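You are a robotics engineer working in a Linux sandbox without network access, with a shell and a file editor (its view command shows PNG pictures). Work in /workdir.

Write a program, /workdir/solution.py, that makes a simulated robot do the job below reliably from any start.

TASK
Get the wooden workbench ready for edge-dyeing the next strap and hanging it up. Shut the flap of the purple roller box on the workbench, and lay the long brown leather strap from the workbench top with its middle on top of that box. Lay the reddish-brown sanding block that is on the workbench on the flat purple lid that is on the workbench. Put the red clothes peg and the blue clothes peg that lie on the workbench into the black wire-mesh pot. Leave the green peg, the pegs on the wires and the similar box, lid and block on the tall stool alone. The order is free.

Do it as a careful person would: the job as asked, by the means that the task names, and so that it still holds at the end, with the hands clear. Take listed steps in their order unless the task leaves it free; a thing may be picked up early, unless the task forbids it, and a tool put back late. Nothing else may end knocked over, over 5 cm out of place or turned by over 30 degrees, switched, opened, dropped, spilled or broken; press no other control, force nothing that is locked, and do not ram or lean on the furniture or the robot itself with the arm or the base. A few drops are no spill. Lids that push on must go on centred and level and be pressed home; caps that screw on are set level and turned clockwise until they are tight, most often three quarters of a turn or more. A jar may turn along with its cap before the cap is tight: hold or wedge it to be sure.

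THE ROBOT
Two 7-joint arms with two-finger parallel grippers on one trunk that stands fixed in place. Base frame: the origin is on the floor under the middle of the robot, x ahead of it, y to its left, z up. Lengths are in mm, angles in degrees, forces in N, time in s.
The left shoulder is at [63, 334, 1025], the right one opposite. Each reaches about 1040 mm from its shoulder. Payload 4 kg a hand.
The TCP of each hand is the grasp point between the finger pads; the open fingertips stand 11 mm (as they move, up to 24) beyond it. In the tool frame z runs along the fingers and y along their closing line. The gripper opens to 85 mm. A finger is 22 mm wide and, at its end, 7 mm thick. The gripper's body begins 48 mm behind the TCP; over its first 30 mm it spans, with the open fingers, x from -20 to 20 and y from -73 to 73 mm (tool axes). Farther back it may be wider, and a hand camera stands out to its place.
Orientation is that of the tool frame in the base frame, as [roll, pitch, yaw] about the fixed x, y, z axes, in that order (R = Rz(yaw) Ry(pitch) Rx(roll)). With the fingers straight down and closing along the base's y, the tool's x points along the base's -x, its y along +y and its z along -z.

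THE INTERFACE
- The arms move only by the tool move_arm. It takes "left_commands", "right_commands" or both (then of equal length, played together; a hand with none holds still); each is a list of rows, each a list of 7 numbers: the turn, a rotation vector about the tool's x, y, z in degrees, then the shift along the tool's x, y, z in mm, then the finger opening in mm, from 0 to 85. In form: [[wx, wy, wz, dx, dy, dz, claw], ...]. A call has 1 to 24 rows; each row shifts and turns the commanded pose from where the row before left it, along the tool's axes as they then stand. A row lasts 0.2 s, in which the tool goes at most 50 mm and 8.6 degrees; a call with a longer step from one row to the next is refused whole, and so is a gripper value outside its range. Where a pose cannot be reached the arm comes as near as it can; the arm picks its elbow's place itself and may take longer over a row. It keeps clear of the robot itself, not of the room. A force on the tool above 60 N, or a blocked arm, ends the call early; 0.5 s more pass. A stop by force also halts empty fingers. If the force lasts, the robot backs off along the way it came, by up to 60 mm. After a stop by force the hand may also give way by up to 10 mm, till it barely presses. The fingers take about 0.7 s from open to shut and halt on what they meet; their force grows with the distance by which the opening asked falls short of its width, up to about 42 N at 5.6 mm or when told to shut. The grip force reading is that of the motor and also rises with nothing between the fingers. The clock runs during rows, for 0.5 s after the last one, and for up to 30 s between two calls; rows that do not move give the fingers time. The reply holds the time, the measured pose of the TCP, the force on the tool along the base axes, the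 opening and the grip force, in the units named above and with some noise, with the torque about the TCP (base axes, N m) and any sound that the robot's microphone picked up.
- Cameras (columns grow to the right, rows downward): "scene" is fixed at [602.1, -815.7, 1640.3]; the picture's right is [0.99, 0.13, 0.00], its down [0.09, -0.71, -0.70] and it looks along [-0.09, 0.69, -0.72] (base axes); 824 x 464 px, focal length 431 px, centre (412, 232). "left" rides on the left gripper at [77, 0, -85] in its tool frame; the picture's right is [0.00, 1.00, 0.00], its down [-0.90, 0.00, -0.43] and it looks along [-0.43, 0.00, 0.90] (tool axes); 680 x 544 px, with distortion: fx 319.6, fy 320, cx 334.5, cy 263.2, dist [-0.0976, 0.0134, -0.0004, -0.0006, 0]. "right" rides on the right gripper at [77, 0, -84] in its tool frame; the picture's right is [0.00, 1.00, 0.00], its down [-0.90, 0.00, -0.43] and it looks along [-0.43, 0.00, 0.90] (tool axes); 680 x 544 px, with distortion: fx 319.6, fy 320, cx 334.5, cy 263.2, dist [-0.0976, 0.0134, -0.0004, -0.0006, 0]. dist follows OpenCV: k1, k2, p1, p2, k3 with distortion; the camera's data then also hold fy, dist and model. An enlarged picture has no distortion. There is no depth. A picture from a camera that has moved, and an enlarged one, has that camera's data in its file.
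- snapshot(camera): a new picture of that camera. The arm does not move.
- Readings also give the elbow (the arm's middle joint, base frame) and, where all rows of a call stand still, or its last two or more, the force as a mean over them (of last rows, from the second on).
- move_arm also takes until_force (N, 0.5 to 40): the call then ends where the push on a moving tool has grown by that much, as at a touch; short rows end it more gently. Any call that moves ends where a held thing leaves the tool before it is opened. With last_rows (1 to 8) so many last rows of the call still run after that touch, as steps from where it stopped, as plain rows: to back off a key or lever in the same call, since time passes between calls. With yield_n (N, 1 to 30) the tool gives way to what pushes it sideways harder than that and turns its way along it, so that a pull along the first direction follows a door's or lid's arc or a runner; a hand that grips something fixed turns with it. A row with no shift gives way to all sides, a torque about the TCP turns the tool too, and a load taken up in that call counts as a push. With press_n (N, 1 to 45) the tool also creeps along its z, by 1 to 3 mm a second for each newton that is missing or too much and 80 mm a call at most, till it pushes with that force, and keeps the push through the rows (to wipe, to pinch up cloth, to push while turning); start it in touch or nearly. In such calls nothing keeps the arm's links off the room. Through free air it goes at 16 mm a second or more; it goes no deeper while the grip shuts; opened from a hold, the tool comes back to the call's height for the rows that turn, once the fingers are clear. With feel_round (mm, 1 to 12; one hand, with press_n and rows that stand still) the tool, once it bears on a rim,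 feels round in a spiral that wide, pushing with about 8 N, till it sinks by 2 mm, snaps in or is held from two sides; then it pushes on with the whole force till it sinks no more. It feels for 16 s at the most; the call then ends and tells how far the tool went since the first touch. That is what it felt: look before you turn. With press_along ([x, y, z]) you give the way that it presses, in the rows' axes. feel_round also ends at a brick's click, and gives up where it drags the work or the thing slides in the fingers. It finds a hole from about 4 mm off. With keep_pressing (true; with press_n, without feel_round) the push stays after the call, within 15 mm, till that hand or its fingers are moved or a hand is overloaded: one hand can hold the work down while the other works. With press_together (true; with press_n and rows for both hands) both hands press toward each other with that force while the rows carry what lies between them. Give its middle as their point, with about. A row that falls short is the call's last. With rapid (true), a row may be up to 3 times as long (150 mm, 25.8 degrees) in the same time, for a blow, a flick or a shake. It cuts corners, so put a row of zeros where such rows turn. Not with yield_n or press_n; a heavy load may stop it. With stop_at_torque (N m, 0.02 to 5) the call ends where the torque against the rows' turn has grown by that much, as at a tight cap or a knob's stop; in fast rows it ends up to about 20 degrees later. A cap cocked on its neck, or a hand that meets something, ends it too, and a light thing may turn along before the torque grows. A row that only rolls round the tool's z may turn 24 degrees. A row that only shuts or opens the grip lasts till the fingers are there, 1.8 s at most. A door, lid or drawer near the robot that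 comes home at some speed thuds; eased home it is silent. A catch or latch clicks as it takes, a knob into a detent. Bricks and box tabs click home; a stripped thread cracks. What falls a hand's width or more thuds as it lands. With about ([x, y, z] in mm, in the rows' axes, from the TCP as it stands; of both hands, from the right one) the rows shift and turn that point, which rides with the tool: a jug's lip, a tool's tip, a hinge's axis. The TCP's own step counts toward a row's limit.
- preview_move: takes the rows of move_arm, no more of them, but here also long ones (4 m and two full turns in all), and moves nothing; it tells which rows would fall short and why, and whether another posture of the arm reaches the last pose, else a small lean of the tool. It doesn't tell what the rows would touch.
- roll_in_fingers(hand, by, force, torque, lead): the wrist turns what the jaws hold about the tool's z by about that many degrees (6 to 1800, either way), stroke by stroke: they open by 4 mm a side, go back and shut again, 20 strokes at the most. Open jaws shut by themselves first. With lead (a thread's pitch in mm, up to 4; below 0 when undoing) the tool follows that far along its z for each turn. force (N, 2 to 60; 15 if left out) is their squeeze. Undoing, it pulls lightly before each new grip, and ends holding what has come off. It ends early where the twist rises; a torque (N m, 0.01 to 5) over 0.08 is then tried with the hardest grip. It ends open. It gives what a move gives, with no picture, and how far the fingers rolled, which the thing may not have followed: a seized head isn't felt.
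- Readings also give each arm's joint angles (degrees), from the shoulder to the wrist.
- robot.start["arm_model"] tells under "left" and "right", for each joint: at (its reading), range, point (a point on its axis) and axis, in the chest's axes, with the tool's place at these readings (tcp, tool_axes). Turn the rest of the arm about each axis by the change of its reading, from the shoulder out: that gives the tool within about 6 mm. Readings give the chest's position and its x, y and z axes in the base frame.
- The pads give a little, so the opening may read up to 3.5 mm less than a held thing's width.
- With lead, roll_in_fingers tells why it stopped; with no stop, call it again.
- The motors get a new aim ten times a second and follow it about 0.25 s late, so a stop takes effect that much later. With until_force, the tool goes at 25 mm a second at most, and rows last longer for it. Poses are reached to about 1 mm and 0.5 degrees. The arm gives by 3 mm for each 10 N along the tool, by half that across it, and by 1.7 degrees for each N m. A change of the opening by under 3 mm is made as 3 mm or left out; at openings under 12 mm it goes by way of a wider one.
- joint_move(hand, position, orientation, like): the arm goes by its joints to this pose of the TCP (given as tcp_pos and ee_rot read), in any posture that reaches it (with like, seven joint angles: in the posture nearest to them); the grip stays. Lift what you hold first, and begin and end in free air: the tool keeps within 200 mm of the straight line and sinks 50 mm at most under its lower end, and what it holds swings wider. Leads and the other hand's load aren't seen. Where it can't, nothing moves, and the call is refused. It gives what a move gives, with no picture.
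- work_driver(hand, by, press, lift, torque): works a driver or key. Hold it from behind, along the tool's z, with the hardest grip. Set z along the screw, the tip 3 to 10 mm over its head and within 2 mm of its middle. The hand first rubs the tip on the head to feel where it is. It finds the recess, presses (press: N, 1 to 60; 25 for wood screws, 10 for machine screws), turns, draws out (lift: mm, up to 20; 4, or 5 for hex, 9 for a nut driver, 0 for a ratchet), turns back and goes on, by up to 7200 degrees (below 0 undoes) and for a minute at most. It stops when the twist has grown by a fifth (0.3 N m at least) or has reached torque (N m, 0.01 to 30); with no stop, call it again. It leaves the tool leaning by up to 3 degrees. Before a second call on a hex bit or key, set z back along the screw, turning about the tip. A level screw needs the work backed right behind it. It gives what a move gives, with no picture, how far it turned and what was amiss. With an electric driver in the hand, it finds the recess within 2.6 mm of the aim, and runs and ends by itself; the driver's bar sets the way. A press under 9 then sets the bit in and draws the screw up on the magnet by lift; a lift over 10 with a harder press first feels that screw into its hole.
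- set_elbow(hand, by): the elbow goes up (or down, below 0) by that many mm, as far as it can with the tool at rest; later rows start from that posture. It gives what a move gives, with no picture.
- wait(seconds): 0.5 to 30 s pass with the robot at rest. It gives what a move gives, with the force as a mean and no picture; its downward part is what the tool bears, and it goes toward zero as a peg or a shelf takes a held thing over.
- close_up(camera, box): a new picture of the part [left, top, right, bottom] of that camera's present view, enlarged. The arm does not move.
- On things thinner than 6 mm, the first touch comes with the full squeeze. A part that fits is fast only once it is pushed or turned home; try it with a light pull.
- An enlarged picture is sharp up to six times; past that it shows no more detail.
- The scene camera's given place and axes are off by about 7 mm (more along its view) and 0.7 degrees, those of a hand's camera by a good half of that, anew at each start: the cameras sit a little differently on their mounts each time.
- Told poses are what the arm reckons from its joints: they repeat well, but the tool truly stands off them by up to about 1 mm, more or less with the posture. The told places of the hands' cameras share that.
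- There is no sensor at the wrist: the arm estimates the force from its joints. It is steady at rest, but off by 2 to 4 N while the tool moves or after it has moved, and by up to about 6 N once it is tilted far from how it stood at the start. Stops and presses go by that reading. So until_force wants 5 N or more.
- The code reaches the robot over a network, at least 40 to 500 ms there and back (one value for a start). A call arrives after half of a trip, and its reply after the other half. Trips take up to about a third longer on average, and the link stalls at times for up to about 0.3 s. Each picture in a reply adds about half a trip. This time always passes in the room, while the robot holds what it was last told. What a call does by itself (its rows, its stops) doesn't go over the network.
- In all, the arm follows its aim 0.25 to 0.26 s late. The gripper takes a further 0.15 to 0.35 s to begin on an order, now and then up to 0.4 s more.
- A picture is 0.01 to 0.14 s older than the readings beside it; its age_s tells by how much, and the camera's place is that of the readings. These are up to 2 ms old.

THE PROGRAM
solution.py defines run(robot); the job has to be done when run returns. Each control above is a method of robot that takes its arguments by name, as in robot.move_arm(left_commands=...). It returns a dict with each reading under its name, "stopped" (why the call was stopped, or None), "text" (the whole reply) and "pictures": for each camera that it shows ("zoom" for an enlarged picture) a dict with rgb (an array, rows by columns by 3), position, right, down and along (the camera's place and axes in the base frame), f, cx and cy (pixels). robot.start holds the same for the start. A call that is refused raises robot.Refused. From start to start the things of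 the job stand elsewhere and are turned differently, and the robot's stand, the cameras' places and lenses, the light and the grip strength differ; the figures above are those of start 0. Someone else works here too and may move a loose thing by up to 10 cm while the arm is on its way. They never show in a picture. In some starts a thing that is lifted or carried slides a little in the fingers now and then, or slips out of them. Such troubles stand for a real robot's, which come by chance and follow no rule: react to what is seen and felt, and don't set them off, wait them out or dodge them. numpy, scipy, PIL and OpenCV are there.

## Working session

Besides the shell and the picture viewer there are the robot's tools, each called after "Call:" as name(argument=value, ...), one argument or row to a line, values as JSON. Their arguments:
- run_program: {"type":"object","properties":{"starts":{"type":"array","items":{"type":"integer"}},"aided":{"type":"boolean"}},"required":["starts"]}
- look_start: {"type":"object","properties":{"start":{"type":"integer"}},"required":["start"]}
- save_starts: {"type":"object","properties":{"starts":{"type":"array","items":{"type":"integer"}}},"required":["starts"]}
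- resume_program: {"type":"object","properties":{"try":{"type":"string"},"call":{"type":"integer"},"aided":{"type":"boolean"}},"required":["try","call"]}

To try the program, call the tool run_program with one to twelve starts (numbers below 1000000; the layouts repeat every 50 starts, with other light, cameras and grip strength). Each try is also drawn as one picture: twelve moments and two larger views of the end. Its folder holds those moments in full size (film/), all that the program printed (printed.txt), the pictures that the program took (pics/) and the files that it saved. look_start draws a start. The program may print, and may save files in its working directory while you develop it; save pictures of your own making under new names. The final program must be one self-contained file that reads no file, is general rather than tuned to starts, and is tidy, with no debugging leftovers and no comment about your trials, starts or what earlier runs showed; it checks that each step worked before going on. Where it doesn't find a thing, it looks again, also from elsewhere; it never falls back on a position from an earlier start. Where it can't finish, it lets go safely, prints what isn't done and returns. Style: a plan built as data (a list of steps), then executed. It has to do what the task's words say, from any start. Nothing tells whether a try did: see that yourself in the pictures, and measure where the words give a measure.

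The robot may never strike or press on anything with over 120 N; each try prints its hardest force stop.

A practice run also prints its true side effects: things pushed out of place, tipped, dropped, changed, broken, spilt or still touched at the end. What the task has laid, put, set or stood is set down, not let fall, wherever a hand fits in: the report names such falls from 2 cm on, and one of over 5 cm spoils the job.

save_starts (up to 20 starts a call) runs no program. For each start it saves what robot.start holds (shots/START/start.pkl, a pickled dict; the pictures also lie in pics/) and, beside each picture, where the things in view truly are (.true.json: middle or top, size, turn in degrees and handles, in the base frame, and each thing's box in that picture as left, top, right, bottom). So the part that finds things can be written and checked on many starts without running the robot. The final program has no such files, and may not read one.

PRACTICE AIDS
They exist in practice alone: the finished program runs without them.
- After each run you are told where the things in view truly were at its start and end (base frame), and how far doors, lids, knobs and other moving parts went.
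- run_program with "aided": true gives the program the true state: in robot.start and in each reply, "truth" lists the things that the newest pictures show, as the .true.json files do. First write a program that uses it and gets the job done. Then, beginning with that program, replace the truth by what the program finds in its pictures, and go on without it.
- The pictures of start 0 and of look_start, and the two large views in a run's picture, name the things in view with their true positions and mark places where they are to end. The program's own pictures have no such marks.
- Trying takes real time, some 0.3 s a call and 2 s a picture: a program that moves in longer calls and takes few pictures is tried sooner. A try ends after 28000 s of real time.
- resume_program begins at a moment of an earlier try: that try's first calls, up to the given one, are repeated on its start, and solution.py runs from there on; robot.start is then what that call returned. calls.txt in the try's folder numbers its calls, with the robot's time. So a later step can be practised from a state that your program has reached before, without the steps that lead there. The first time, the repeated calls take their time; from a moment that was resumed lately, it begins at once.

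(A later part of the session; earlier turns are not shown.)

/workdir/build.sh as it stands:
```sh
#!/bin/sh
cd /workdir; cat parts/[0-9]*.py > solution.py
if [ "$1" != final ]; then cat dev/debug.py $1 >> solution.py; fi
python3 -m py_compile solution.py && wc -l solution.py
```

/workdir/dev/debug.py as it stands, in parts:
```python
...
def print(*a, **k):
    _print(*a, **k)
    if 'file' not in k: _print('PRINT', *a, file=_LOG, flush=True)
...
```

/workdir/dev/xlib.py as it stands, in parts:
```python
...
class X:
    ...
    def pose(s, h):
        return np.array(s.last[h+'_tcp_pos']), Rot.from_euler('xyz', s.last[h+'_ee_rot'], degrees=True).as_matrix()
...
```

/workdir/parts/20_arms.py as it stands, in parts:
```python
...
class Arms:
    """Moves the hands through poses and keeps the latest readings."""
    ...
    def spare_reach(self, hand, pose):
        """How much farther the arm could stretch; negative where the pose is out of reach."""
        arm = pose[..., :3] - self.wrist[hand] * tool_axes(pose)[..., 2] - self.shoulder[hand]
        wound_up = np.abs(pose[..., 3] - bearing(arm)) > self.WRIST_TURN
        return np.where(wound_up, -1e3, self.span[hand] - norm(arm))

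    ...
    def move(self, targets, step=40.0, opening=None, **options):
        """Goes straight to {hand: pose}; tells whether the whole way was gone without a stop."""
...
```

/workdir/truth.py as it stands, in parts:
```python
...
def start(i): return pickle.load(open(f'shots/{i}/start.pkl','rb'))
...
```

```bash
cd /workdir && awk '/==== STEP lay the strap/{f=1} f' runs/011_start8/log.txt | grep -v '^     fit' | grep -v '^view' | cut -c1-260 | sed -n '8,26p'; echo; awk '/==== STEP lay the strap/{f=1} f' runs/011_start9/log.txt | grep -v '^     fit' | grep -v '^view' | cut -c1-260 | sed -n '12,24p'
```

```text
locate block [621.9 295.8 100. ] floor 820 q0.72
check_pot red peg True
check_pot blue peg True
take_stock missing [] potted {'red peg', 'blue peg'} on box False strap [875.7  84. ] [ 892.7 -352.   891.2  520. ] [-436.4  436.4]
plan_lane Lane(place=array([805.7, 143.4,   0. ]), offsets={'left': np.float64(390.0), 'right': np.float64(-390.0)}, heights={'left': np.float64(807.2162667804853), 'right': np.float64(807.2162667804853)})
   t222.5 l [830.  462.2 961.8   0.4  23.7  -0.2] w40.0 F[ 0.  -1.8 -0.9] r [ 835.5 -320.3  958.9    2.5   23.7    0. ] w40.9 F[-1.6 -0.2  0.5]  
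   t223.5 l [830.9 461.7 960.6   0.4  23.7  -0.2] w40.0 F[-0.2 -0.7 -0.4] r [ 849.3 -314.4  949.6    3.    23.7    0. ] w40.9 F[-1.2  3.5  0.3]  
PRINT lay the strap across the roller box: a hand did not get to its place
   t227.2 l [ 449.5  329.2 1098.3    0.2   35.     0. ] w84.9 F[0.6 1.  0. ] r [ 450.1 -328.8 1098.     0.    35.2   -0.3] w85.2 F[-1.1  2.   0.6]  
   t230.6 l [ 660.1  169.8 1068.7    0.    22.3    0.3] w84.9 F[ 0.4 -0.4  0.7] r [ 660.1 -169.5 1069.5   -0.3   22.2    0.1] w85.2 F[-0.9  1.3  1. ]  
   t233.6 l [ 659.9  399.6 1069.3    0.1   22.3    0.3] w84.9 F[-0.4  1.2  0.9] r [ 659.5 -399.  1068.8   -0.2   22.2   -0.1] w85.2 F[-1.7  1.8 -0.1]  
locate lid [619.5 294.3 100. ] floor 800 q0.85
locate box [805.5 143.9 259.5] floor 800 q0.72 shut
locate pot [715.5 -29.5   0. ] floor 800 q0.40
locate block [621.4 296.7 100. ] floor 820 q0.71
check_pot red peg True
check_pot blue peg True
take_stock missing [] potted {'red peg', 'blue peg'} on box False strap [875.7  85. ] [ 892.8 -350.   891.4  520. ] [-435.4  435.4]
   t239.9 l [ 449.7  328.3 1098.3   -0.2   35.2    0.4] w84.9 F[0.7 0.5 0.2] r [ 449.5 -327.1 1098.2   -0.4   35.1   -0.1] w85.2 F[-0.2  2.   1.2]  

plan_lane Lane(place=array([638.9, -57.9,  -7.5]), offsets={'left': np.float64(390.0), 'right': np.float64(-390.0)}, heights={'left': np.float64(848.6721122549664), 'right': np.float64(807.6721122549664)})
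   t302.2 l [828.9 458.6 962.8   0.2  23.3  -0.1] w40.4 F[-1.4 -0.1 -1.3] r [ 840.6 -320.6  958.9    2.3   23.6   -0.5] w40.4 F[-0.2  0.7 -0.9]  
   t303.1 l [829.7 458.4 961.5   0.1  23.3  -0.1] w40.4 F[-1.9  0.4 -0.9] r [ 855.6 -313.9  950.9    2.1   23.8    0. ] w40.4 F[0.4 0.5 0.4]  
PRINT lay the strap across the roller box: a hand did not get to its place
   t306.7 l [ 449.1  330.8 1099.3   -0.2   35.3    0. ] w84.8 F[-1.2 -0.1 -0.6] r [ 450.2 -331.1 1098.     0.1   35.3   -0.1] w85.2 F[0.9 1.7 0.4]  
   t310.2 l [ 658.9  169.6 1069.4   -0.2   22.1    0. ] w84.8 F[-0.8  0.3 -0.5] r [ 659.5 -170.6 1069.5   -0.1   22.3    0.1] w85.2 F[ 0.5  0.8 -1.6]  
   t313.5 l [ 659.4  398.6 1069.    -0.2   22.1    0. ] w84.8 F[-1.8  1.1  0.1] r [ 659.7 -400.1 1068.5   -0.1   22.2    0.1] w85.2 F[-0.4  1.7 -0.2]  
locate lid [642.4 246.5  94.5] floor 801 q0.84
locate box [644.5 -59.4  97. ] floor 801 q0.55 shut
locate pot [ 704.  -178.5    0. ] floor 801 q0.40
locate block [641.8 242.8  94. ] floor 821 q0.72
check_pot red peg True
check_pot blue peg True
```

View /workdir/runs/011_start0/film.png

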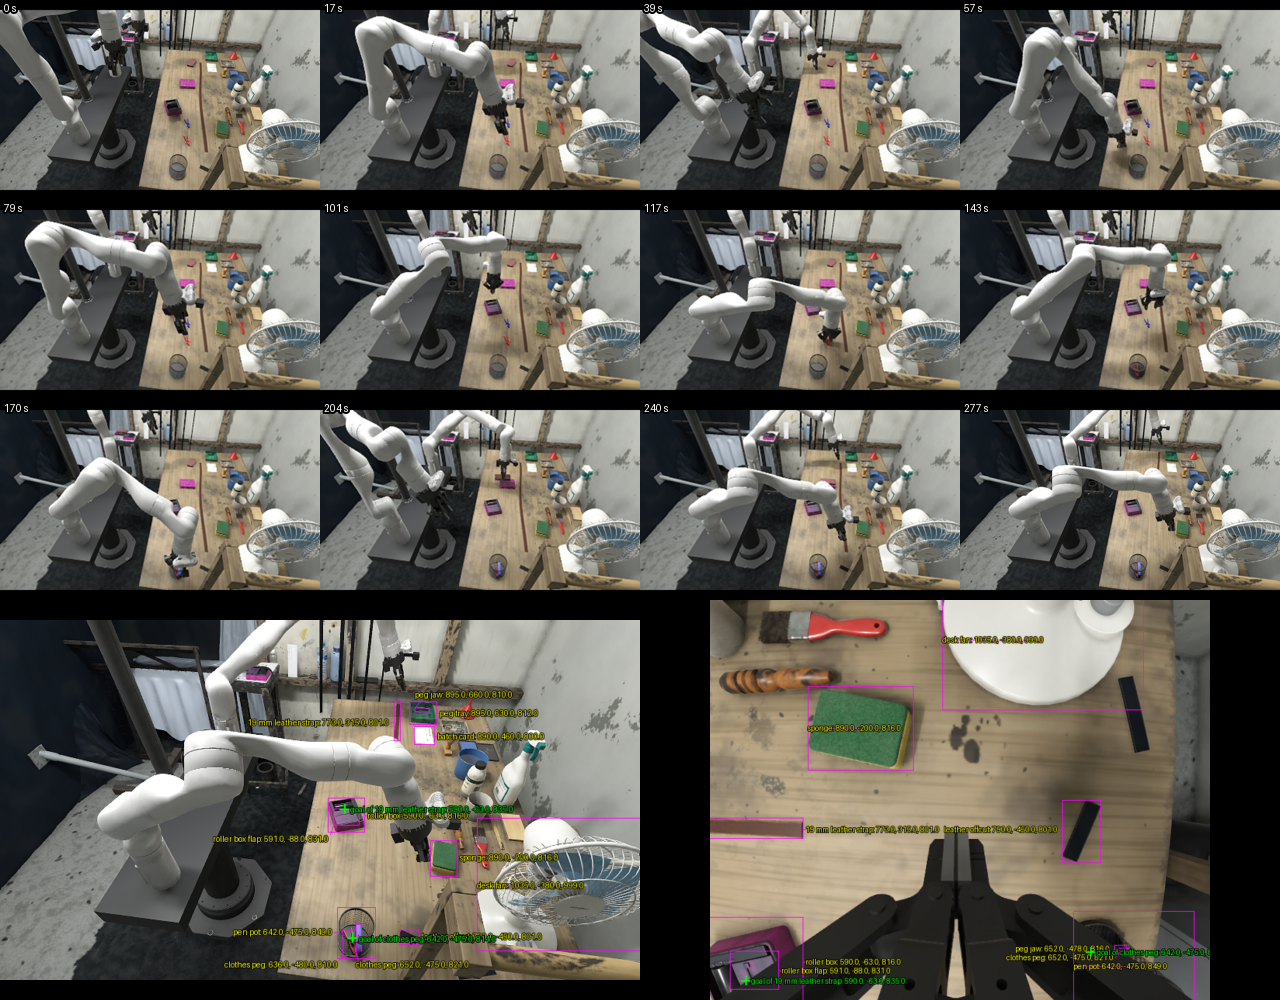

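```bash
cd /workdir && ls runs/011_start8 runs/007_start17 dev; grep -n -E '^ *(1[0-4][0-9])[ :.]' runs/011_start8/calls.txt | cut -c1-150 | sed -n '15,45p'; echo; for r in 002_start1 003_start5 004_start9 005_start17 006_start3 007_start17; do echo "== $r"; head -c 1500 runs/$r/printed.txt; echo; done
```

```text
dev:
D.py
R.py
V.py
collect.py
debug.py
e1.py
e2.py
e3.py
e4.py
lines.py
t1.py
t2.py
t3.py
t4.py
t5.py
vis.py
xlib.py

runs/007_start17:
calls.txt
film
film.png
pics
printed.txt
solution.py

runs/011_start8:
calls.txt
film
film.png
log.txt
pics
printed.txt
solution.py
views.pkl
114:114 198.1 s move_arm
115:115 200.3 s move_arm
116:116 202.1 s move_arm
117:117 203.7 s move_arm
118:118 204.7 s move_arm
119:119 204.8 s snapshot
120:120 209.0 s move_arm
121:121 209.1 s snapshot
122:122 209.3 s snapshot
123:123 212.2 s move_arm
124:124 212.3 s snapshot
125:125 212.5 s snapshot
126:126 215.1 s move_arm
127:127 215.2 s snapshot
128:128 215.4 s snapshot
129:129 222.5 s move_arm
130:130 223.5 s move_arm
131:131 227.2 s move_arm
132:132 227.3 s snapshot
133:133 227.4 s snapshot
134:134 230.6 s move_arm
135:135 230.7 s snapshot
136:136 230.9 s snapshot
137:137 233.6 s move_arm
138:138 233.7 s snapshot
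139:139 233.9 s snapshot
140:140 239.9 s move_arm
141:141 240.7 s move_arm
142:142 240.8 s snapshot
143:143 241.0 s snapshot
144:144 244.4 s move_arm

== 002_start1

== 003_start5
<class 'list'>
unwind left t 3.7 p [363.7, 95.1, 1180.0] r [-179.8, 0.0, 0.3] F [0.5, -0.8, -0.8] w 85.3 0.0 q [73, 12, 47, 72, -8, 100, -28]  
unwind right t 7.2 p [392.6, -239.5, 1124.9] r [-179.9, 0.1, -0.3] F [0.0, 0.8, 0.1] w 85.3 0.1 q [29, 4, 16, 88, -1, 88, -14]  
time_s: 7.2
left_tcp_pos: [363.8, 95.3, 1180.1]
left_ee_rot: [-179.8, 0.0, 0.0]
left_ft_force: [0.2, 0.0, -0.7]
left_wrist_torque: [0.03, -0.13, 0.07]
left_grip_width: 85.3
left_grip_force: 0.0
left_joint angles: [72.8, 11.8, 46.7, 71.7, -8.4, 100.1, -28.2]
left_elbow: [94.0, 245.9, 1436.0]
right_tcp_pos: [392.6, -239.5, 1124.9]
right_ee_rot: [-179.9, 0.1, -0.3]
right_ft_force: [0.0, 0.8, 0.1]
right_wrist_torque: [-0.07, -0.04, 0.13]
right_grip_width: 85.3
right_grip_force: 0.1
right_joint angles: [29.3, 3.9, 15.8, 88.0, -1.2, 88.3, -13.9]
right_elbow: [89.1, -319.9, 1443.9]
right joints allow a turn about the tool's z of: [160.0, -190.0]
chest position: [0.1, 0.0, 1024.8]
chest axes: [[1.0, 0.0, 0.0], [0.0, 1.0, 0.0], [0.0, 0.0, 1.0]]
{'stopped': 'NoneType', 'text': 'str', 'time_s': 'float', 'left_tcp_pos': 'list', 'left_ee_rot': 'list', 'left_ft_force': 'list', 'left_wrist_torque': 'list', 'left_grip_width': 'float', 'left_grip_force': 'float', 'left_joint angles': 'list', 'left_elbow': 'list', 'right_tcp_pos': 'list', 'right_ee_rot': 'list', 'right_ft_force': 'list', 'right_wrist_torque': 'list', 'right_grip_width': 'float', 'right_grip_force': 'float', 'right_joint angles': 'list', 'right_elbow': 'list',
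== 004_start9
unwind left t 3.4 p [331.6, 550.4, 1141.9] r [-179.9, -0.1, -0.4] F [-0.8, 0.4, 0.3] w 85.2 0.1 q [-98, 24, -90, 82, 25, 97, 12]  
unwind right t 7.0 p [399.4, -228.1, 1142.1] r [-179.8, -0.1, -0.1] F [0.9, 0.5, -1.2] w 85.2 0.0 q [37, 5, 23, 84, -2, 91, -14]  
 left t 9.5 p [620.0, 329.0, 1078.8] r [179.9, -14.4, 0.2] F [-1.3, 0.4, 0.1] w 85.2 0.0 q [-33, 36, -64, 70, 39, 79, -26]  
 right t 9.5 p [620.1, -248.6, 1080.8] r [179.6, -14.8, 0.4] F [-0.6, 0.8, -0.2] w 85.2 0.1 q [24, 25, 24, 71, -10, 71, -1]  
 right t 12.0 p [882.7, -290.2, 888.6] r [-179.7, -24.1, -0.1] F [0.0, 0.6, -1.3] w 40.0 0.1 q [8, 66, 20, 30, -20, 62, 3]  
 right t 13.1 p [893.0, -290.2, 837.1] r [179.8, -24.3, 0.2] F [-0.5, 1.4, 0.7] w 40.0 0.1 q [8, 70, 20, 29, -20, 58, 3]  
 right t 15.4 p [893.2, -289.8, 827.6] r [179.8, -24.2, 0.2] F [0.0, 1.5, 1.5] w 40.0 0.1 q [8, 71, 20, 29, -20, 57, 3] stopped in row 7 (right hand): the force on the tool changed by as much as was asked; the commanded pose now lies on the row's line, as far along as the tool got 
pinch right t 18.6 p [898.6, -288.6, 828.6] r [-179.9, -24.7, 0.1] F [-2.4, 1.6, 10.3] w 2.8 19.4 q [7, 72, 20, 27, -20, 58, 2]  
 right t 20.6 p [887.7, -289.6, 877.4] r [180.0, -23.4, -0.4] F [0.7, 0.5, -1.6] w 2.8 20.2 q [7, 69, 20, 25, -19, 64, 1]  
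Traceback (most recent call last):
== 005_start17
unwind left t 3.8 p [362.6, 99.1, 1181.1] r [180.0, 0.0, 0.0] F [0.5, -1.3, -1.4] w 85.0 0.2 q [68, 10, 41, 72, -7, 100, -29]  
unwind right t 7.7 p [320.5, -197.3, 1216.1] r [-180.0, -0.1, -0.1] F [0.4, -1.7, 0.1] w 85.0 0.0 q [44, -2, 16, 77, 1, 105, -28]  
 left t 11.0 p [619.1, 330.3, 1081.2] r [-179.8, -14.9, 0.1] F [0.4, -0.2, -0.3] w 85.0 0.1 q [26, 27, 44, 73, -22, 73, 16]  
 right t 11.0 p [619.0, -248.6, 1080.3] r [-179.8, -14.8, 0.1] F [1.4, 0.4, -0.8] w 85.0 0.0 q [23, 25, 22, 72, -9, 71, -2]  
 right t 14.1 p [883.6, -291.2, 887.7] r [-180.0, -24.1, 0.0] F [-0.7, -1.3, -1.1] w 39.9 0.1 q [7, 66, 18, 29, -17, 62, 2]  
 right t 15.3 p [892.3, -290.3, 837.1] r [-179.9, -24.2, 0.0] F [0.1, 0.4, -1.4] w 40.2 0.1 q [7, 70, 17, 29, -17, 58, 2]  
 right t 17.9 p [892.7, -290.2, 826.8] r [179.8, -24.2, 0.1] F [-0.9, 0.3, 0.1] w 40.2 0.1 q [7, 71, 17, 30, -17, 56, 2] stopped in row 7 (right hand): the force on the tool changed by as much as was asked; the commanded pose now lies on the row's line, as far along as the tool got 
pinch right t 20.8 p [899.0, -290.2, 827.8] r [179.7, -24.4, 0.1] F [-5.0, -0.2, 9.2] w 2.8 29.5 q [6, 72, 17, 26, -17, 58, 1]  
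 right t 22.9 p [887.5, -290.1, 876.0] r [-179.8, -23.3, -0.1] F [1.9, 1.6, -3.2] w 2.4 29.8 q [6, 69, 17, 25, -16, 64, 1]  
 left t 26.8 p [874.6, 440.7, 890.0] r [156.0, 0.0, 90.3] F [-0.1, -1.3, 1.2] w 31.5 0.1 q [1, 69, 52, 30, -56, 69, -67]  
 left t 28.7 p [885.4, 439.9, 839.6] r [155.9, -0.1, 89.7] F [0.5, -1.7, -0.6
== 006_start3
unwind right t 3.6 p [355.1, -123.4, 1174.1] r [-179.7, -0.2, -0.3] F [-1.2, -2.0, -1.6] w 85.0 0.1 q [86, 9, 64, 78, -8, 98, -25]  
 right t 5.6 p [620.9, -249.9, 1080.1] r [180.0, -14.5, 0.1] F [-0.7, -0.3, -1.1] w 85.0 0.0 q [41, 31, 57, 72, -29, 76, 13]  
 right t 8.3 p [541.6, 119.0, 972.0] r [-179.9, -0.5, -79.0] F [-0.3, -0.6, 1.7] w 0.0 22.2 q [58, 61, 66, 33, -54, 102, -106]  
 right t 9.3 p [541.9, 119.3, 891.4] r [-179.7, -0.1, -78.9] F [-0.4, -0.8, 0.5] w 0.0 21.2 q [62, 64, 64, 46, -54, 90, -100]  
a-30 right t 10.8 p [547.4, 100.2, 889.1] r [179.8, 0.4, -78.9] F [-1.3, 0.0, 0.2] w 0.0 21.8 q [61, 64, 65, 50, -55, 90, -97]  
a-20 right t 11.9 p [547.2, 89.7, 890.1] r [179.9, -0.1, -78.9] F [-1.4, -0.8, -0.4] w 0.0 22.0 q [62, 63, 65, 52, -54, 89, -95]  
a-10 right t 12.9 p [550.3, 80.9, 890.1] r [-179.6, 0.0, -78.9] F [-1.5, -0.7, 0.2] w 0.0 22.2 q [62, 62, 65, 54, -54, 88, -94]  
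a0 right t 14.2 p [551.4, 70.1, 890.0] r [179.8, -0.1, -79.4] F [-1.5, 0.4, 0.0] w 0.0 21.8 q [61, 62, 65, 55, -53, 88, -93]  
a10 right t 15.1 p [553.8, 60.1, 889.5] r [179.8, -0.1, -78.9] F [-1.3, -0.1, 0.0] w 0.0 21.9 q [61, 62, 65, 56, -53, 87, -91]  
a20 right t 16.1 p [555.9, 50.9, 891.0] r [-179.7, 0.4, -78.9] F [-1.3, -1.0, -0.2] w 0.0 22.0 q [61, 61, 65, 59, -53, 86, -89]  
 right t 17.7 p [559.3, 31.3, 889.3] r [179.8, -0.2, -78.9] F [-1.9, -1.5, -0.1] w 0.0 22.0 q [60, 60, 65, 61, -52, 86, -87]  
 right t 20.6 p [558.8, 31.2, 859.9] r [-179.8, -0.1, -78.9] F [-1.1, -0.8, -0.6
== 007_start17
unwind left t 3.7 p [362.8, 99.4, 1181.5] r [-180.0, 0.0, 0.2] F [0.5, -0.7, -0.9] w 85.0 0.0 q [69, 11, 42, 72, -7, 100, -29]  
unwind right t 7.7 p [320.3, -197.1, 1216.1] r [-179.9, -0.1, 0.0] F [0.5, -1.9, 0.2] w 85.0 0.0 q [44, -2, 16, 77, 1, 105, -28]  
 left t 10.8 p [619.8, 329.3, 1080.9] r [-180.0, -14.8, -0.1] F [0.4, 0.2, 0.7] w 85.0 0.1 q [27, 27, 45, 73, -23, 73, 17]  
 right t 10.8 p [619.2, -249.4, 1080.2] r [179.9, -14.9, 0.1] F [1.6, -0.2, -1.8] w 85.0 0.1 q [23, 25, 23, 72, -9, 70, -2]  
 right t 14.4 p [646.9, -261.1, 974.0] r [-179.9, 0.1, 87.8] F [-0.2, -1.1, -0.7] w 0.0 24.7 q [7, 42, 1, 58, 0, 80, 82]  
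 right t 15.6 p [646.5, -258.5, 890.9] r [180.0, 0.1, 87.8] F [-0.9, -0.1, 0.6] w 0.0 24.1 q [7, 46, 0, 67, 0, 68, 81]  
 right t 18.1 p [648.7, -170.0, 888.9] r [-179.9, -0.1, 88.2] F [-0.7, -0.8, -1.2] w 0.0 24.6 q [15, 48, 0, 61, 0, 70, 73]  
 right t 21.0 p [650.8, -169.3, 860.2] r [179.9, -0.2, 88.2] F [-1.2, -0.9, 1.0] w 0.0 20.0 q [16, 50, 1, 63, -1, 66, 74] stopped in row 11 (right hand): the force on the tool changed by as much as was asked; the commanded pose now lies on the row's line, as far along as the tool got 
 right t 22.5 p [648.1, -170.9, 1015.3] r [-180.0, 0.1, 87.7] F [1.1, 0.6, -1.9] w 0.0 23.7 q [15, 44, 1, 46, 0, 90, 73]  
 left t 25.9 p [871.6, 474.5, 968.0] r [-179.9, -24.2, 0.0] F [-0.8, -2.3, 1.6] w 39.9 0.1 q [-11, 71, 37, 2, -41, 84, 12]  
 right t 25.9 p [873.0, -303.8, 967.3] r [179.8, -24.0, 0.1] F [0.1, 0.2, -2.2] w 39.9head: cannot open 'runs/002_start1/printed.txt' for reading: No such file or directory
```

```bash
cd /workdir && tail -n +6 runs/005_start17/printed.txt | cut -c1-170 | head -30; echo ======; tail -n +10 runs/007_start17/printed.txt | cut -c1-170 | head -30; cat dev/e4.py | head -70
```

```text
 right t 15.3 p [892.3, -290.3, 837.1] r [-179.9, -24.2, 0.0] F [0.1, 0.4, -1.4] w 40.2 0.1 q [7, 70, 17, 29, -17, 58, 2]  
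 right t 17.9 p [892.7, -290.2, 826.8] r [179.8, -24.2, 0.1] F [-0.9, 0.3, 0.1] w 40.2 0.1 q [7, 71, 17, 30, -17, 56, 2] stopped in row 7 (right hand): the force on the t
pinch right t 20.8 p [899.0, -290.2, 827.8] r [179.7, -24.4, 0.1] F [-5.0, -0.2, 9.2] w 2.8 29.5 q [6, 72, 17, 26, -17, 58, 1]  
 right t 22.9 p [887.5, -290.1, 876.0] r [-179.8, -23.3, -0.1] F [1.9, 1.6, -3.2] w 2.4 29.8 q [6, 69, 17, 25, -16, 64, 1]  
 left t 26.8 p [874.6, 440.7, 890.0] r [156.0, 0.0, 90.3] F [-0.1, -1.3, 1.2] w 31.5 0.1 q [1, 69, 52, 30, -56, 69, -67]  
 left t 28.7 p [885.4, 439.9, 839.6] r [155.9, -0.1, 89.7] F [0.5, -1.7, -0.6] w 31.5 0.1 q [1, 73, 50, 29, -56, 65, -66]  
 left t 31.1 p [884.2, 439.8, 829.3] r [156.0, 0.0, 89.7] F [1.9, -0.4, 1.4] w 31.5 0.3 q [1, 74, 49, 30, -56, 64, -66] stopped in row 7 (left hand): the force on the too
pinch left t 34.0 p [890.6, 439.8, 822.8] r [155.8, 0.0, 90.1] F [-3.9, -0.3, 7.3] w 0.0 23.5 q [0, 75, 49, 27, -56, 64, -68]  
 left t 36.1 p [880.7, 440.5, 874.9] r [156.2, 0.0, 90.1] F [1.0, -0.5, 0.8] w 0.0 24.4 q [0, 71, 49, 27, -54, 68, -68]  
======
 left t 25.9 p [871.6, 474.5, 968.0] r [-179.9, -24.2, 0.0] F [-0.8, -2.3, 1.6] w 39.9 0.1 q [-11, 71, 37, 2, -41, 84, 12]  
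 right t 25.9 p [873.0, -303.8, 967.3] r [179.8, -24.0, 0.1] F [0.1, 0.2, -2.2] w 39.9 0.0 q [5, 63, 15, 21, -14, 73, 1]  
 left t 27.4 p [893.7, 474.4, 839.4] r [179.9, -24.2, -0.1] F [-0.5, -0.5, 0.4] w 39.9 0.0 q [-7, 76, 34, 17, -41, 67, 18]  
 right t 27.4 p [892.9, -304.5, 835.5] r [-179.6, -24.0, -0.1] F [-0.1, 0.7, -3.4] w 39.9 0.0 q [5, 70, 14, 29, -14, 58, 2]  
 left t 29.4 p [893.4, 474.2, 826.4] r [180.0, -23.9, 0.0] F [-1.0, -1.3, 0.8] w 39.9 0.0 q [-7, 76, 34, 18, -41, 66, 19] stopped in row 7 (left hand): the force on the t
 right t 31.3 p [892.9, -304.5, 826.9] r [-179.7, -24.1, -0.1] F [-0.1, -1.3, -0.1] w 39.9 0.3 q [5, 71, 14, 29, -14, 57, 2] stopped in row 6 (right hand): the force on t
pinch left t 34.5 p [898.8, 465.6, 827.9] r [179.4, -24.7, -0.4] F [-0.9, -7.9, 10.9] w 3.1 30.3 q [-7, 77, 34, 16, -41, 66, 18]  
pinch right t 34.5 p [898.8, -296.8, 828.9] r [-179.3, -24.7, 0.1] F [-3.3, 5.4, 9.1] w 2.4 29.7 q [5, 72, 14, 27, -14, 57, 2]  
 left t 36.7 p [893.8, 464.4, 889.3] r [179.9, -24.1, 0.0] F [0.3, -2.5, 0.9] w 3.1 29.9 q [-10, 77, 44, 2, -49, 78, 12]  
 right t 36.7 p [895.1, -292.0, 903.2] r [-179.9, -23.5, -0.1] F [0.7, 4.5, -1.2] w 2.4 29.6 q [4, 72, 15, 12, -14, 73, -1]  
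taut left t 41.9 p [889.4, 465.1, 927.3] r [179.5, -25.0, -0.2] F [-0.3, -7.4, 0.4] w 3.1 30.1 q [-10, 74, 67, 2, -72, 80, 12]  
taut right t 41.9 p [892.2, -297.7, 946.1] r [-179.5, -24.2, 0.1] F [-0.1, 8.4, -3.1] w 2.4 30.3 q [3, 73, 27, 2, -26, 82, -2]  
half 381.5183874992135
 left t 47.8 p [686.1, 218.4, 1041.5] r [-179.0, -19.9, -3.7] F [0.3, -3.0, 2.2] w 3.1 29.7 q [46, 47, 78, 69, -53, 77, 25]  
 right t 47.8 p [633.0, -531.8, 1052.2] r [179.1, -19.7, -4.1] F [-0.1, 2.8, -2.2] w 2.4 30.0 q [-6, 29, 28, 73, -22, 64, 31]  
 left t 50.3 p [682.5, 204.0, 954.9] r [180.0, -20.0, -3.7] F [0.7, -1.3, 0.6] w 2.8 29.7 q [48, 51, 74, 80, -59, 66, 30]  
 right t 50.3 p [632.5, -517.5, 954.5] r [179.7, -20.0, -3.8] F [0.0, 1.2, -1.3] w 2.4 30.1 q [-6, 32, 24, 86, -26, 48, 36]  
 left t 54.2 p [815.8, 166.8, 950.9] r [-179.9, -20.1, -26.2] F [0.1, -1.0, 0.3] w 2.8 29.5 q [24, 63, 61, 35, -62, 80, 33]  
 right t 54.2 p [768.1, -501.3, 951.3] r [-179.9, -20.3, 17.7] F [0.6, -0.4, -2.2] w 2.1 29.7 q [-13, 52, 16, 48, -28, 68, 47]  
 left t 56.7 p [818.7, 175.4, 886.3] r [-179.9, -20.1, -26.1] F [0.7, 0.1, 1.5] w 2.8 29.7 q [26, 66, 60, 43, -65, 73, 38]  
 right t 56.7 p [771.7, -507.8, 885.2] r [-179.8, -19.8, 18.0] F [0.8, -1.9, -1.7] w 2.1 30.1 q [-14, 56, 15, 51, -28, 61, 50]  
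 left t 59.0 p [820.4, 177.2, 833.9] r [179.9, -19.8, -25.9] F [-0.1, 0.1, 3.3] w 2.8 30.1 q [26, 70, 60, 46, -68, 69, 41]  
 right t 59.0 p [772.2, -509.9, 834.3] r [-179.8, -19.8, 18.1] F [0.6, 0.3, 1.4] w 2.1 29.5 q [-13, 59, 15, 54, -31, 55, 53]  
 left t 60.9 p [820.2, 177.8, 833.6] r [179.9, -19.8, -25.9] F [-0.5, -0.4, 2.6] w 39.9 0.1 q [26, 70, 60, 46, -68, 69, 41]  
 right t 60.9 p [771.8, -510.1, 833.9] r [-179.9, -19.8, 18.1] F [0.3, 0.2, 0.6] w 40.2 0.2 q [-13, 59, 15, 55, -31, 55, 53]  
 left t 63.8 p [820.1, 176.7, 1025.0] r [180.0, -19.9, -25.9] F [-1.2, -1.3, 2.0] w 39.9 0.1 q [13, 64, 60, 8, -64, 93, 19]  
 right t 63.8 p [771.5, -510.0, 1025.3] r [-179.9, -19.9, 18.1] F [0.9, 0.0, -1.2] w 39.9 0.1 q [-15, 53, 17, 31, -27, 82, 42]  
def hd(a): return np.array([np.cos(np.radians(a)),np.sin(np.radians(a)),0])
Z=np.array([0,0,1.])
def run(robot):
    x=X(robot)
    box=x.thing('roller box'); s=np.array(x.thing('19 mm leather strap')['centre'])
    x.unwind('left'); x.unwind('right'); h='right'
    x.both(([620,330,1080],down(0,15,0)),([620,-250,1080],down(0,15,0)))
    u=hd(box['yaw']); v=hd(box['yaw']+90); c=np.array(box['centre']); c[2]=831
    hinge=c-53*u+7*v
    R=down(box['yaw']-90 if 0<box['yaw'] else box['yaw']+90) if 0 else down((box['yaw']+90)%180-90)
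    def tip(a,z): return hinge+a*u+(z+24)*Z
    x.go(h,tip(-50,120),R,g=0); x.go(h,tip(-50,35),R); x.go(h,tip(40,35),R,step=10); x.go(h,tip(40,-8),R,step=4,until_force=8); x.go(h,tip(40,160),R)
    w=40; R=down(0,24,0); lo=R@[-9,0,24]
    P={'left':s+[8,390,0],'right':s+[8,-390,0]}
    T={k:np.array([*(P[k]-lo)[:2],803-low(R,w)[2]]) for k in P}
    x.both((T['left']+[-20,0,140],R,w),(T['right']+[-20,0,140],R,w))
    x.both((T['left']+[0,0,8],R),(T['right']+[0,0,8],R))
    for k in P: x.go(k,T[k]+[0,0,-10],R,step=3,until_force=6)
    rows=[[0,0,0,0,0,0,w]]*2+[[0,0,0,0,0,0,0]]*6
    x.last=robot.move_arm(left_commands=rows,right_commands=rows,press_n=10)
    for k in P: x.grip[k]=0; x.show(k,'pinch')
    x.both((T['left']+[0,-25,200],R),(T['right']+[0,25,200],R),step=20)
    x.snap('scene')
    x.both((T['left']+[0,20,200],R),(T['right']+[0,-20,200],R),step=4,until_force=5,tag='taut')
    x.snap('scene'); x.snap('left'); x.snap('right')
    half=np.linalg.norm(x.pose('left')[0]-x.pose('right')[0])/2; print('half',half)
    aL,aR=64,-72
    mid=(aL+aR+180)/2
    def ends(aL,aR,r,z):
        out=[]
        for a,yaw in((aL,aL-90),(aR,aR+90)):
            Rk=down(yaw,20,yaw); p=c+r*hd(a); p[2]=z
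            out.append((p-Rk@[-9,0,24],Rk))
        return out
    x.both(*ends(mid,mid-180,half-12,1020),step=25); x.snap('scene')
    x.both(*ends(mid,mid-180,half-20,930),step=15); x.snap('scene')
    x.both(*ends(aL,aR,half-20,925),step=10); x.snap('scene')
    x.both(*ends(aL,aR,half-12,860),step=10); x.snap('scene')
    x.both(*ends(aL,aR,half-10,808),step=10); x.snap('scene')
    x.both((None,None,40),(None,None,40)); 
    x.both(*ends(aL,aR,half-10,1000),step=20); x.snap('scene')
    robot.wait(seconds=5); x.snap('scene')
```

```bash
cd /workdir && for r in 010_start1 011_start2; do awk '/==== STEP lay the strap/{f=1} f' runs/$r/log.txt | grep -v '^     fit' | grep -v '^view' | grep -A16 '^pinch_point ..right' | cut -c1-200 | head -18; done; echo; grep -B3 -A22 'did not close' runs/011_start9/log.txt | grep -v '^view' | cut -c1-220 | head -5
```

```text
pinch_point ('right', np.float64(-390.0)) [ 844.6 -304. ] survey [ 844.4 -303.4]
   t298.1 l [854.4 475.4 815.7  -0.2  24.    0. ] w40.3 F[-1.3 -1.5  1. ] r [ 852.1 -305.4  816.8    3.1   23.8    0. ] w40.0 F[-1.6  0.5 -0.8]  
   t300.2 l [855.9 475.4 804.4  -0.2  24.1   0.1] w40.3 F[ 1.1 -0.7  2.4] r [ 852.  -304.8  817.4    3.1   23.8    0. ] w40.0 F[-1.6  0.2 -0.8] stopped in row 5 (left hand): the force on the tool chan
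   t302.4 l [855.1 475.8 804.6  -0.2  24.1   0. ] w40.3 F[ 0.6 -1.   1.5] r [ 852.9 -305.   805.3    3.2   23.8   -0.1] w40.0 F[-0.5  0.4  1.6] stopped in row 5 (right hand): the force on the tool cha
   t309.6 l [858.2 467.9 806.2  -0.2  24.7  -0.7] w7.3 F[ 1.9 -7.9  9.8] r [ 854.1 -295.1  807.3    3.5   24.5    0.7] w2.5 F[-3.8  7.5 10.5]  
   t311.2 l [853.3 463.5 806.7  -0.2  24.    0.4] w6.4 F[ 1.6 -2.7  4.9] r [ 852.6 -294.8  806.9   -0.4   23.8   -0.6] w2.5 F[2.3 0.1 5.6]  
   t312.9 l [853.  459.6 808.   -0.1  23.2   0.3] w2.0 F[ 1.2 -0.6  1.7] r [ 851.9 -289.3  807.2   -0.2   23.8   -0.2] w2.5 F[ 0.1 -0.9  2.5]  
   t316.7 l [ 854.8  457.1 1002.4    0.    24.1   -0.1] w2.0 F[ 2.  -2.7 -0.3] r [ 853.  -284.8 1001.2   -0.2   23.7    0. ] w2.5 F[ 0.3  0.  -2.1]  
   t320.3 l [ 656.1  438.3 1002.2    5.1   24.1  -14.1] w2.0 F[ 1.4 -1.1  0. ] r [ 721.5 -302.5 1004.     4.9   24.2   13.9] w2.5 F[-1.7  2.  -0.7]  
locate box [662.   65.5 175. ] floor 800 q0.39 shut
locate pot [607.5 -74.    0. ] floor 800 q0.37
   t324.9 l [655.6 438.5 951.6   5.   24.   -0.4] w2.0 F[ 2.  -1.7  0.6] r [ 721.2 -302.5  953.1    4.9   24.3    0.2] w2.5 F[-1.3 -0.2 -1. ]  
   t330.7 l [657.6 440.2 836.7   5.2  24.2  -0.1] w2.0 F[-0.3 -2.2  0.2] r [ 722.8 -304.6  838.5    4.9   24.3    0.2] w2.5 F[ 0.4  1.9 -1.6]  
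   t332.8 l [656.3 441.  810.1   4.7  23.9   0. ] w2.0 F[ 0.8 -1.9  0.6] r [ 723.1 -305.   809.6    4.9   24.3    0.2] w2.5 F[-1.   1.9 -0.8]  
   t334.9 l [656.3 441.8 810.2   4.7  23.9   0. ] w40.0 F[ 0.8 -0.9 -0.1] r [ 724.1 -305.6  809.6    4.9   24.3    0.2] w40.3 F[ 0.2  2.  -0.4]  
   t337.1 l [656.5 441.8 939.8   4.7  24.    0. ] w40.0 F[ 0.8 -1.2  0. ] r [ 724.1 -305.1  940.     4.9   24.3    0.2] w40.3 F[-0.1 -0.8 -1.8]  
   t341.4 l [ 450.4  330.9 1099.8   -0.2   34.9    0. ] w85.1 F[ 0.4 -2.  -0.9] r [ 450.5 -330.  1100.3    0.2   34.9    0.1] w85.1 F[-0.2 -0.3 -0.7]  
pinch_point ('right', np.float64(-390.0)) [ 845.6 -306. ] survey [ 849.9 -306.5]
   t219.2 l [854.2 474.4 818.2   0.6  23.9   0.1] w39.6 F[0.8 1.6 1.2] r [ 852.  -304.6  816.9    3.    23.9    0.1] w40.0 F[ 1.2 -0.2  0.2]  
   t221.0 l [854.9 474.9 805.    0.6  23.9   0.1] w39.6 F[-0.1  1.1  3.1] r [ 852.  -304.4  817.2    3.    23.9    0.1] w40.0 F[ 1.4 -0.3  0.1] stopped in row 5 (left hand): the force on the tool chan
   t222.8 l [855.  474.7 805.    0.6  23.9   0.1] w39.6 F[-0.3  1.2  1.7] r [ 852.4 -304.5  805.     3.    23.9    0.1] w40.0 F[-0.5  0.3  1.4] stopped in row 5 (right hand): the force on the tool cha
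   t229.8 l [856.6 465.2 806.5   0.4  24.5  -0.5] w2.4 F[-2.6 -6.9 10.4] r [ 853.2 -296.9  807.3    3.1   24.4    0.6] w4.1 F[ 0.1  6.1 10.2]  
   t230.9 l [855.3 462.7 806.9  -0.2  23.9   0.5] w2.4 F[0.5 1.  5.7] r [ 853.8 -293.7  807.3   -0.2   23.8   -0.2] w3.6 F[0.3 1.4 4.2]  
   t231.9 l [853.4 458.2 808.    0.   23.6   0.1] w2.4 F[0.3 2.8 2.3] r [ 853.3 -291.2  807.6   -0.2   23.5   -0.5] w3.2 F[-0.3 -0.9  0.7]  
   t234.8 l [ 855.4  455.  1001.8    0.    24.     0. ] w2.4 F[-1.2 -0.4  0.9] r [ 853.  -288.7 1003.     0.1   24.     0.1] w3.2 F[ 0.9 -0.9  0.3]  
   t240.3 l [ 721.4  210.6 1002.3  -11.4   24.   -12.7] w2.4 F[ 0.4  0.9 -0.2] r [ 570.6 -517.9 1002.7  -11.4   24.2   13.2] w3.2 F[ 1.8 -0.9  0.4]  
   t241.3 l [ 709.7  189.6 1001.9  -12.4   24.   -13.8] w2.4 F[ 0.7  0.7 -0.5] r [ 547.1 -536.5 1001.8  -12.6   24.1   14.1] w3.2 F[ 0.8 -0.9 -0.7]  
locate box [ 622.3 -187.3  182. ] floor 800 q0.43 shut
   t243.9 l [709.9 189.8 953.  -12.5  24.   -0.2] w2.4 F[0.2 0.8 1.7] r [ 547.6 -537.1  951.9  -12.5   24.2    0.2] w3.2 F[-0.8  0.   0.1]  
   t249.3 l [711.4 192.1 855.4 -12.4  23.9  -0.3] w2.4 F[ 0.5  2.1 -0.4] r [ 548.9 -539.   836.9  -12.5   24.2    0.3] w3.2 F[0.5 0.9 0.4]  
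   t251.1 l [709.4 191.9 834.2 -12.2  23.9   0.2] w2.4 F[-0.9 -0.3  1.6] r [ 547.6 -538.9  810.4  -12.3   24.3   -0.3] w3.2 F[0.5 1.5 2.7]  
   t253.0 l [709.3 192.1 834.1 -12.2  23.8   0.2] w40.5 F[-1.1 -0.6  0.3] r [ 547.5 -538.8  810.4  -12.3   24.3   -0.3] w40.5 F[0.2 1.1 1.8]  
   t254.8 l [709.  191.8 940.7 -12.2  23.9   0.1] w40.5 F[-0.4  0.6  0.1] r [ 547.7 -538.6  940.6  -12.3   24.3   -0.3] w40.5 F[ 0.4 -0.7  0.6]  
   t258.6 l [ 449.3  328.9 1100.5    0.    35.3    0.4] w84.8 F[-0.6  0.3  0.8] r [ 450.  -330.1 1099.2    0.2   35.1   -0.4] w85.3 F[ 0.8 -1.   0. ]  

   t158.5 l [ 419.3  400.3 1098.7   -0.2   25.3    0.3] w85.2 F[-1.8  1.1  0.6] r [ 793.4 -185.2  828.5  -55.9  -12.3   12. ] w46.4 F[ 0.7  0.1 -2.3]  
   t160.2 l [ 419.3  400.3 1098.7   -0.2   25.3    0.3] w85.2 F[-1.8  1.2  0.6] r [ 793.5 -185.3  808.1  -55.9  -12.2   12. ] w46.4 F[ 0.  -0.9 -1.4]  
   t161.8 l [ 419.2  400.3 1098.7   -0.2   25.3    0.3] w85.2 F[-1.8  1.   0.7] r [ 793.7 -184.7  809.6  -55.9  -12.2   12.2] w0.0 F[ 0.   0.1 -1.4] stopped in row 3 (right hand): the held thing left the tool; the comma 
PRINT put the blue peg into the pot: the fingers did not close on the blue peg
   t164.4 l [ 419.3  400.3 1098.7   -0.2   25.3    0.3] w85.2 F[-1.9  1.5  0.7] r [ 793.9 -184.6  940.2  -55.8  -10.4   16.2] w0.0 F[ 1.3 -0.9 -1.4]  
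```

```bash
cd /workdir && grep -B32 -A3 'did not close' runs/011_start9/log.txt | grep -v '^view' | grep -v "     fit purple" | sed 's/l \[[^]]*\] w[0-9.]* F\[[^]]*\] r/r/' | cut -c1-200 | head -60
cat > /tmp/t.py <<'E'

def run(robot):
    a = Arms(robot)
    print(robot.start['text'][:900])
    for h,t in (('left',[867,473,940,0.4,24,0]),('right',[867,-305,940,2.5,24,0])):
        t=np.array(t,float); print(h, a.pose[h], a.span[h], a.wrist[h], a.shoulder[h], a.spare_reach(h,a.pose[h]), a.spare_reach(h,t))
    a.move({'left':np.array([867,473,940,0.4,24,0.])})
    print(a.reading['text'][:1200])
E
./build.sh /tmp/t.py
```

```text
     fit grey 98.0 [ 699.5 -177.5    0. ] -> [ 700. -179.    0.] q0.77
choose right [ 699.9 -182.6  873.8  -75.     0.     0. ] cost 0.0 clear [68.3]
   t138.2 r [ 700.6 -182.7  913.8  -75.     0.2    0. ] w26.4 F[ 1.4  1.  -0.2]  
     fit red 13.0 [ 792.5 -301.3  287.5] -> [ 791.9 -302.6  288. ] q0.69
     fit blue 13.0 [ 790.5 -182.8  289. ] -> [ 789.9 -184.1  289. ] q0.79
     fit grey 98.0 [ 700. -179.    0.] -> [ 699.5 -180.     0. ] q0.73
choose right [ 700.1 -182.4  873.8  -75.     0.     0. ] cost 0.0 clear [68.2]
   t139.5 r [ 700.5 -182.4  910.1  -75.     0.2    0. ] w26.4 F[ 1.2  0.2 -0.2]  
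   t142.0 r [ 700.8 -183.5  874.3  -75.     0.2    0. ] w26.4 F[0.  0.3 0.6]  
     fit red 13.0 [ 791.9 -302.6  288. ] -> [ 792.4 -300.9  287.5] q0.54
     fit grey 98.0 [ 699.5 -180.     0. ] -> [ 700. -179.    0.] q0.67
   t144.0 r [ 700.9 -183.6  874.2  -75.     0.2    0. ] w35.2 F[-0.1  0.3  0.7]  
   t145.3 r [ 700.7 -184.   941.1  -75.     0.2    0. ] w35.2 F[ 1.4 -0.2 -1.5]  
   t148.2 r [ 680.7 -179.4  959.4    0.2   14.9    0.1] w35.2 F[ 1.3 -0.2 -1.8]  
     fit grey 98.0 [ 700. -179.    0.] -> [ 702. -178.    0.] q0.61
check_pot red peg True
==== STEP put the blue peg into the pot
choose right [ 790.8 -186.9  806.6  -56.    -9.     9. ] cost 23.6 clear [7.5]
   t151.2 r [ 791.7 -187.6  947.8  -56.    -6.8   14.5] w46.4 F[ 0.4  1.1 -1.3]  
     fit blue 13.0 [ 789.9 -184.1  289. ] -> [ 792.  -183.2  289. ] q0.81
choose right [ 793.  -186.   808.1  -56.   -12.    12. ] cost 31.2 clear [9.3]
   t156.6 r [ 793.8 -187.1  844.   -55.9  -12.2   12. ] w46.4 F[ 0.8  1.3 -1.2]  
     fit blue 13.0 [ 792.  -183.2  289. ] -> [ 792.  -181.6  289. ] q0.83
choose right [ 793.  -184.4  808.1  -56.   -12.    12. ] cost 31.2 clear [8.2]
   t158.5 r [ 793.4 -185.2  828.5  -55.9  -12.3   12. ] w46.4 F[ 0.7  0.1 -2.3]  
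   t160.2 r [ 793.5 -185.3  808.1  -55.9  -12.2   12. ] w46.4 F[ 0.  -0.9 -1.4]  
   t161.8 r [ 793.7 -184.7  809.6  -55.9  -12.2   12.2] w0.0 F[ 0.   0.1 -1.4] stopped in row 3 (right hand): the held thing left the tool; the comma 
PRINT put the blue peg into the pot: the fingers did not close on the blue peg
   t164.4 r [ 793.9 -184.6  940.2  -55.8  -10.4   16.2] w0.0 F[ 1.3 -0.9 -1.4]  
   t168.0 r [ 450.6 -330.4 1100.     0.3   35.1   -0.2] w85.2 F[ 0.4  0.9 -1.3]  
   t171.8 r [ 659.6 -169.1 1070.8    0.    22.1   -0.2] w85.2 F[ 1.5  0.4 -1.4]  
   t175.0 r [ 660.6 -398.8 1069.4    0.    22.    -0.1] w85.2 F[ 0.1 -0.1 -0.8]  
locate lid [642.5 249.   94. ] floor 801 q0.88
locate box [644.7 -58.6  97. ] floor 801 q0.53 shut
locate pot [ 704.  -178.5    0. ] floor 801 q0.43
locate block [825.5 166.4  69. ] floor 801 q0.64
check_pot red peg True
check_pot blue peg False
locate blue peg [ 807.3 -172.6  293. ] floor 801 q0.65
take_stock missing [] potted {'red peg'} on box False strap [877.1  82.9] [ 898.3 -356.   892.8  522. ] [-439.5  439.5]
choose right [ 808.5 -175.3  807.   -52.    -6.    12. ] cost 28.2 clear [11.4]
   t181.9 r [ 660.5 -398.8 1069.6    0.    22.1    0. ] w85.2 F[ 0.1  1.2 -0.6]  
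   t184.6 r [ 809.1 -174.4  946.1  -52.1   -3.2   17.2] w46.4 F[ 1.5  0.5 -1.2]  
     fit blue 13.0 [ 807.3 -172.6  293. ] -> [ 805.2 -173.1  292.5] q0.81
choose right [ 806.4 -175.8  807.   -52.5   -6.    12. ] cost 28.2 clear [10.2]
   t189.9 r [ 807.  -175.5  842.   -52.6   -5.8   12.5] w46.4 F[ 1.6 -0.1 -1.9]  
     fit blue 13.0 [ 805.2 -173.1  292.5] -> [ 804.6 -171.7  292.5] q0.84
choose right [ 805.8 -174.4  807.   -52.5   -6.    12. ] cost 28.2 clear [8.9]
   t191.8 r [ 805.9 -173.1  827.   -52.5   -6.2   12.2] w46.4 F[ 0.6  1.1 -0.1]  
   t193.5 r [ 805.8 -172.7  807.2  -52.5   -6.2   12.2] w46.4 F[ 0.9  0.3 -0.5]  
   t195.6 r [ 807.1 -172.7  811.9  -52.5   -6.    12.5] w0.0 F[ 0.4  1.1 -0.3] stopped in row 2 (right hand): the held thing left the tool; the comma 
PRINT put the blue peg into the pot: the fingers did not close on the blue peg
   t197.5 r [ 806.9 -172.7  940.5  -52.3   -4.1   16.5] w0.0 F[ 0.3  0.6 -2.1]  
   t202.2 r [ 450.6 -330.  1099.8   -0.2   35.     0. ] w85.2 F[ 0.4 -1.2 -0.5]  
1442 solution.py
```

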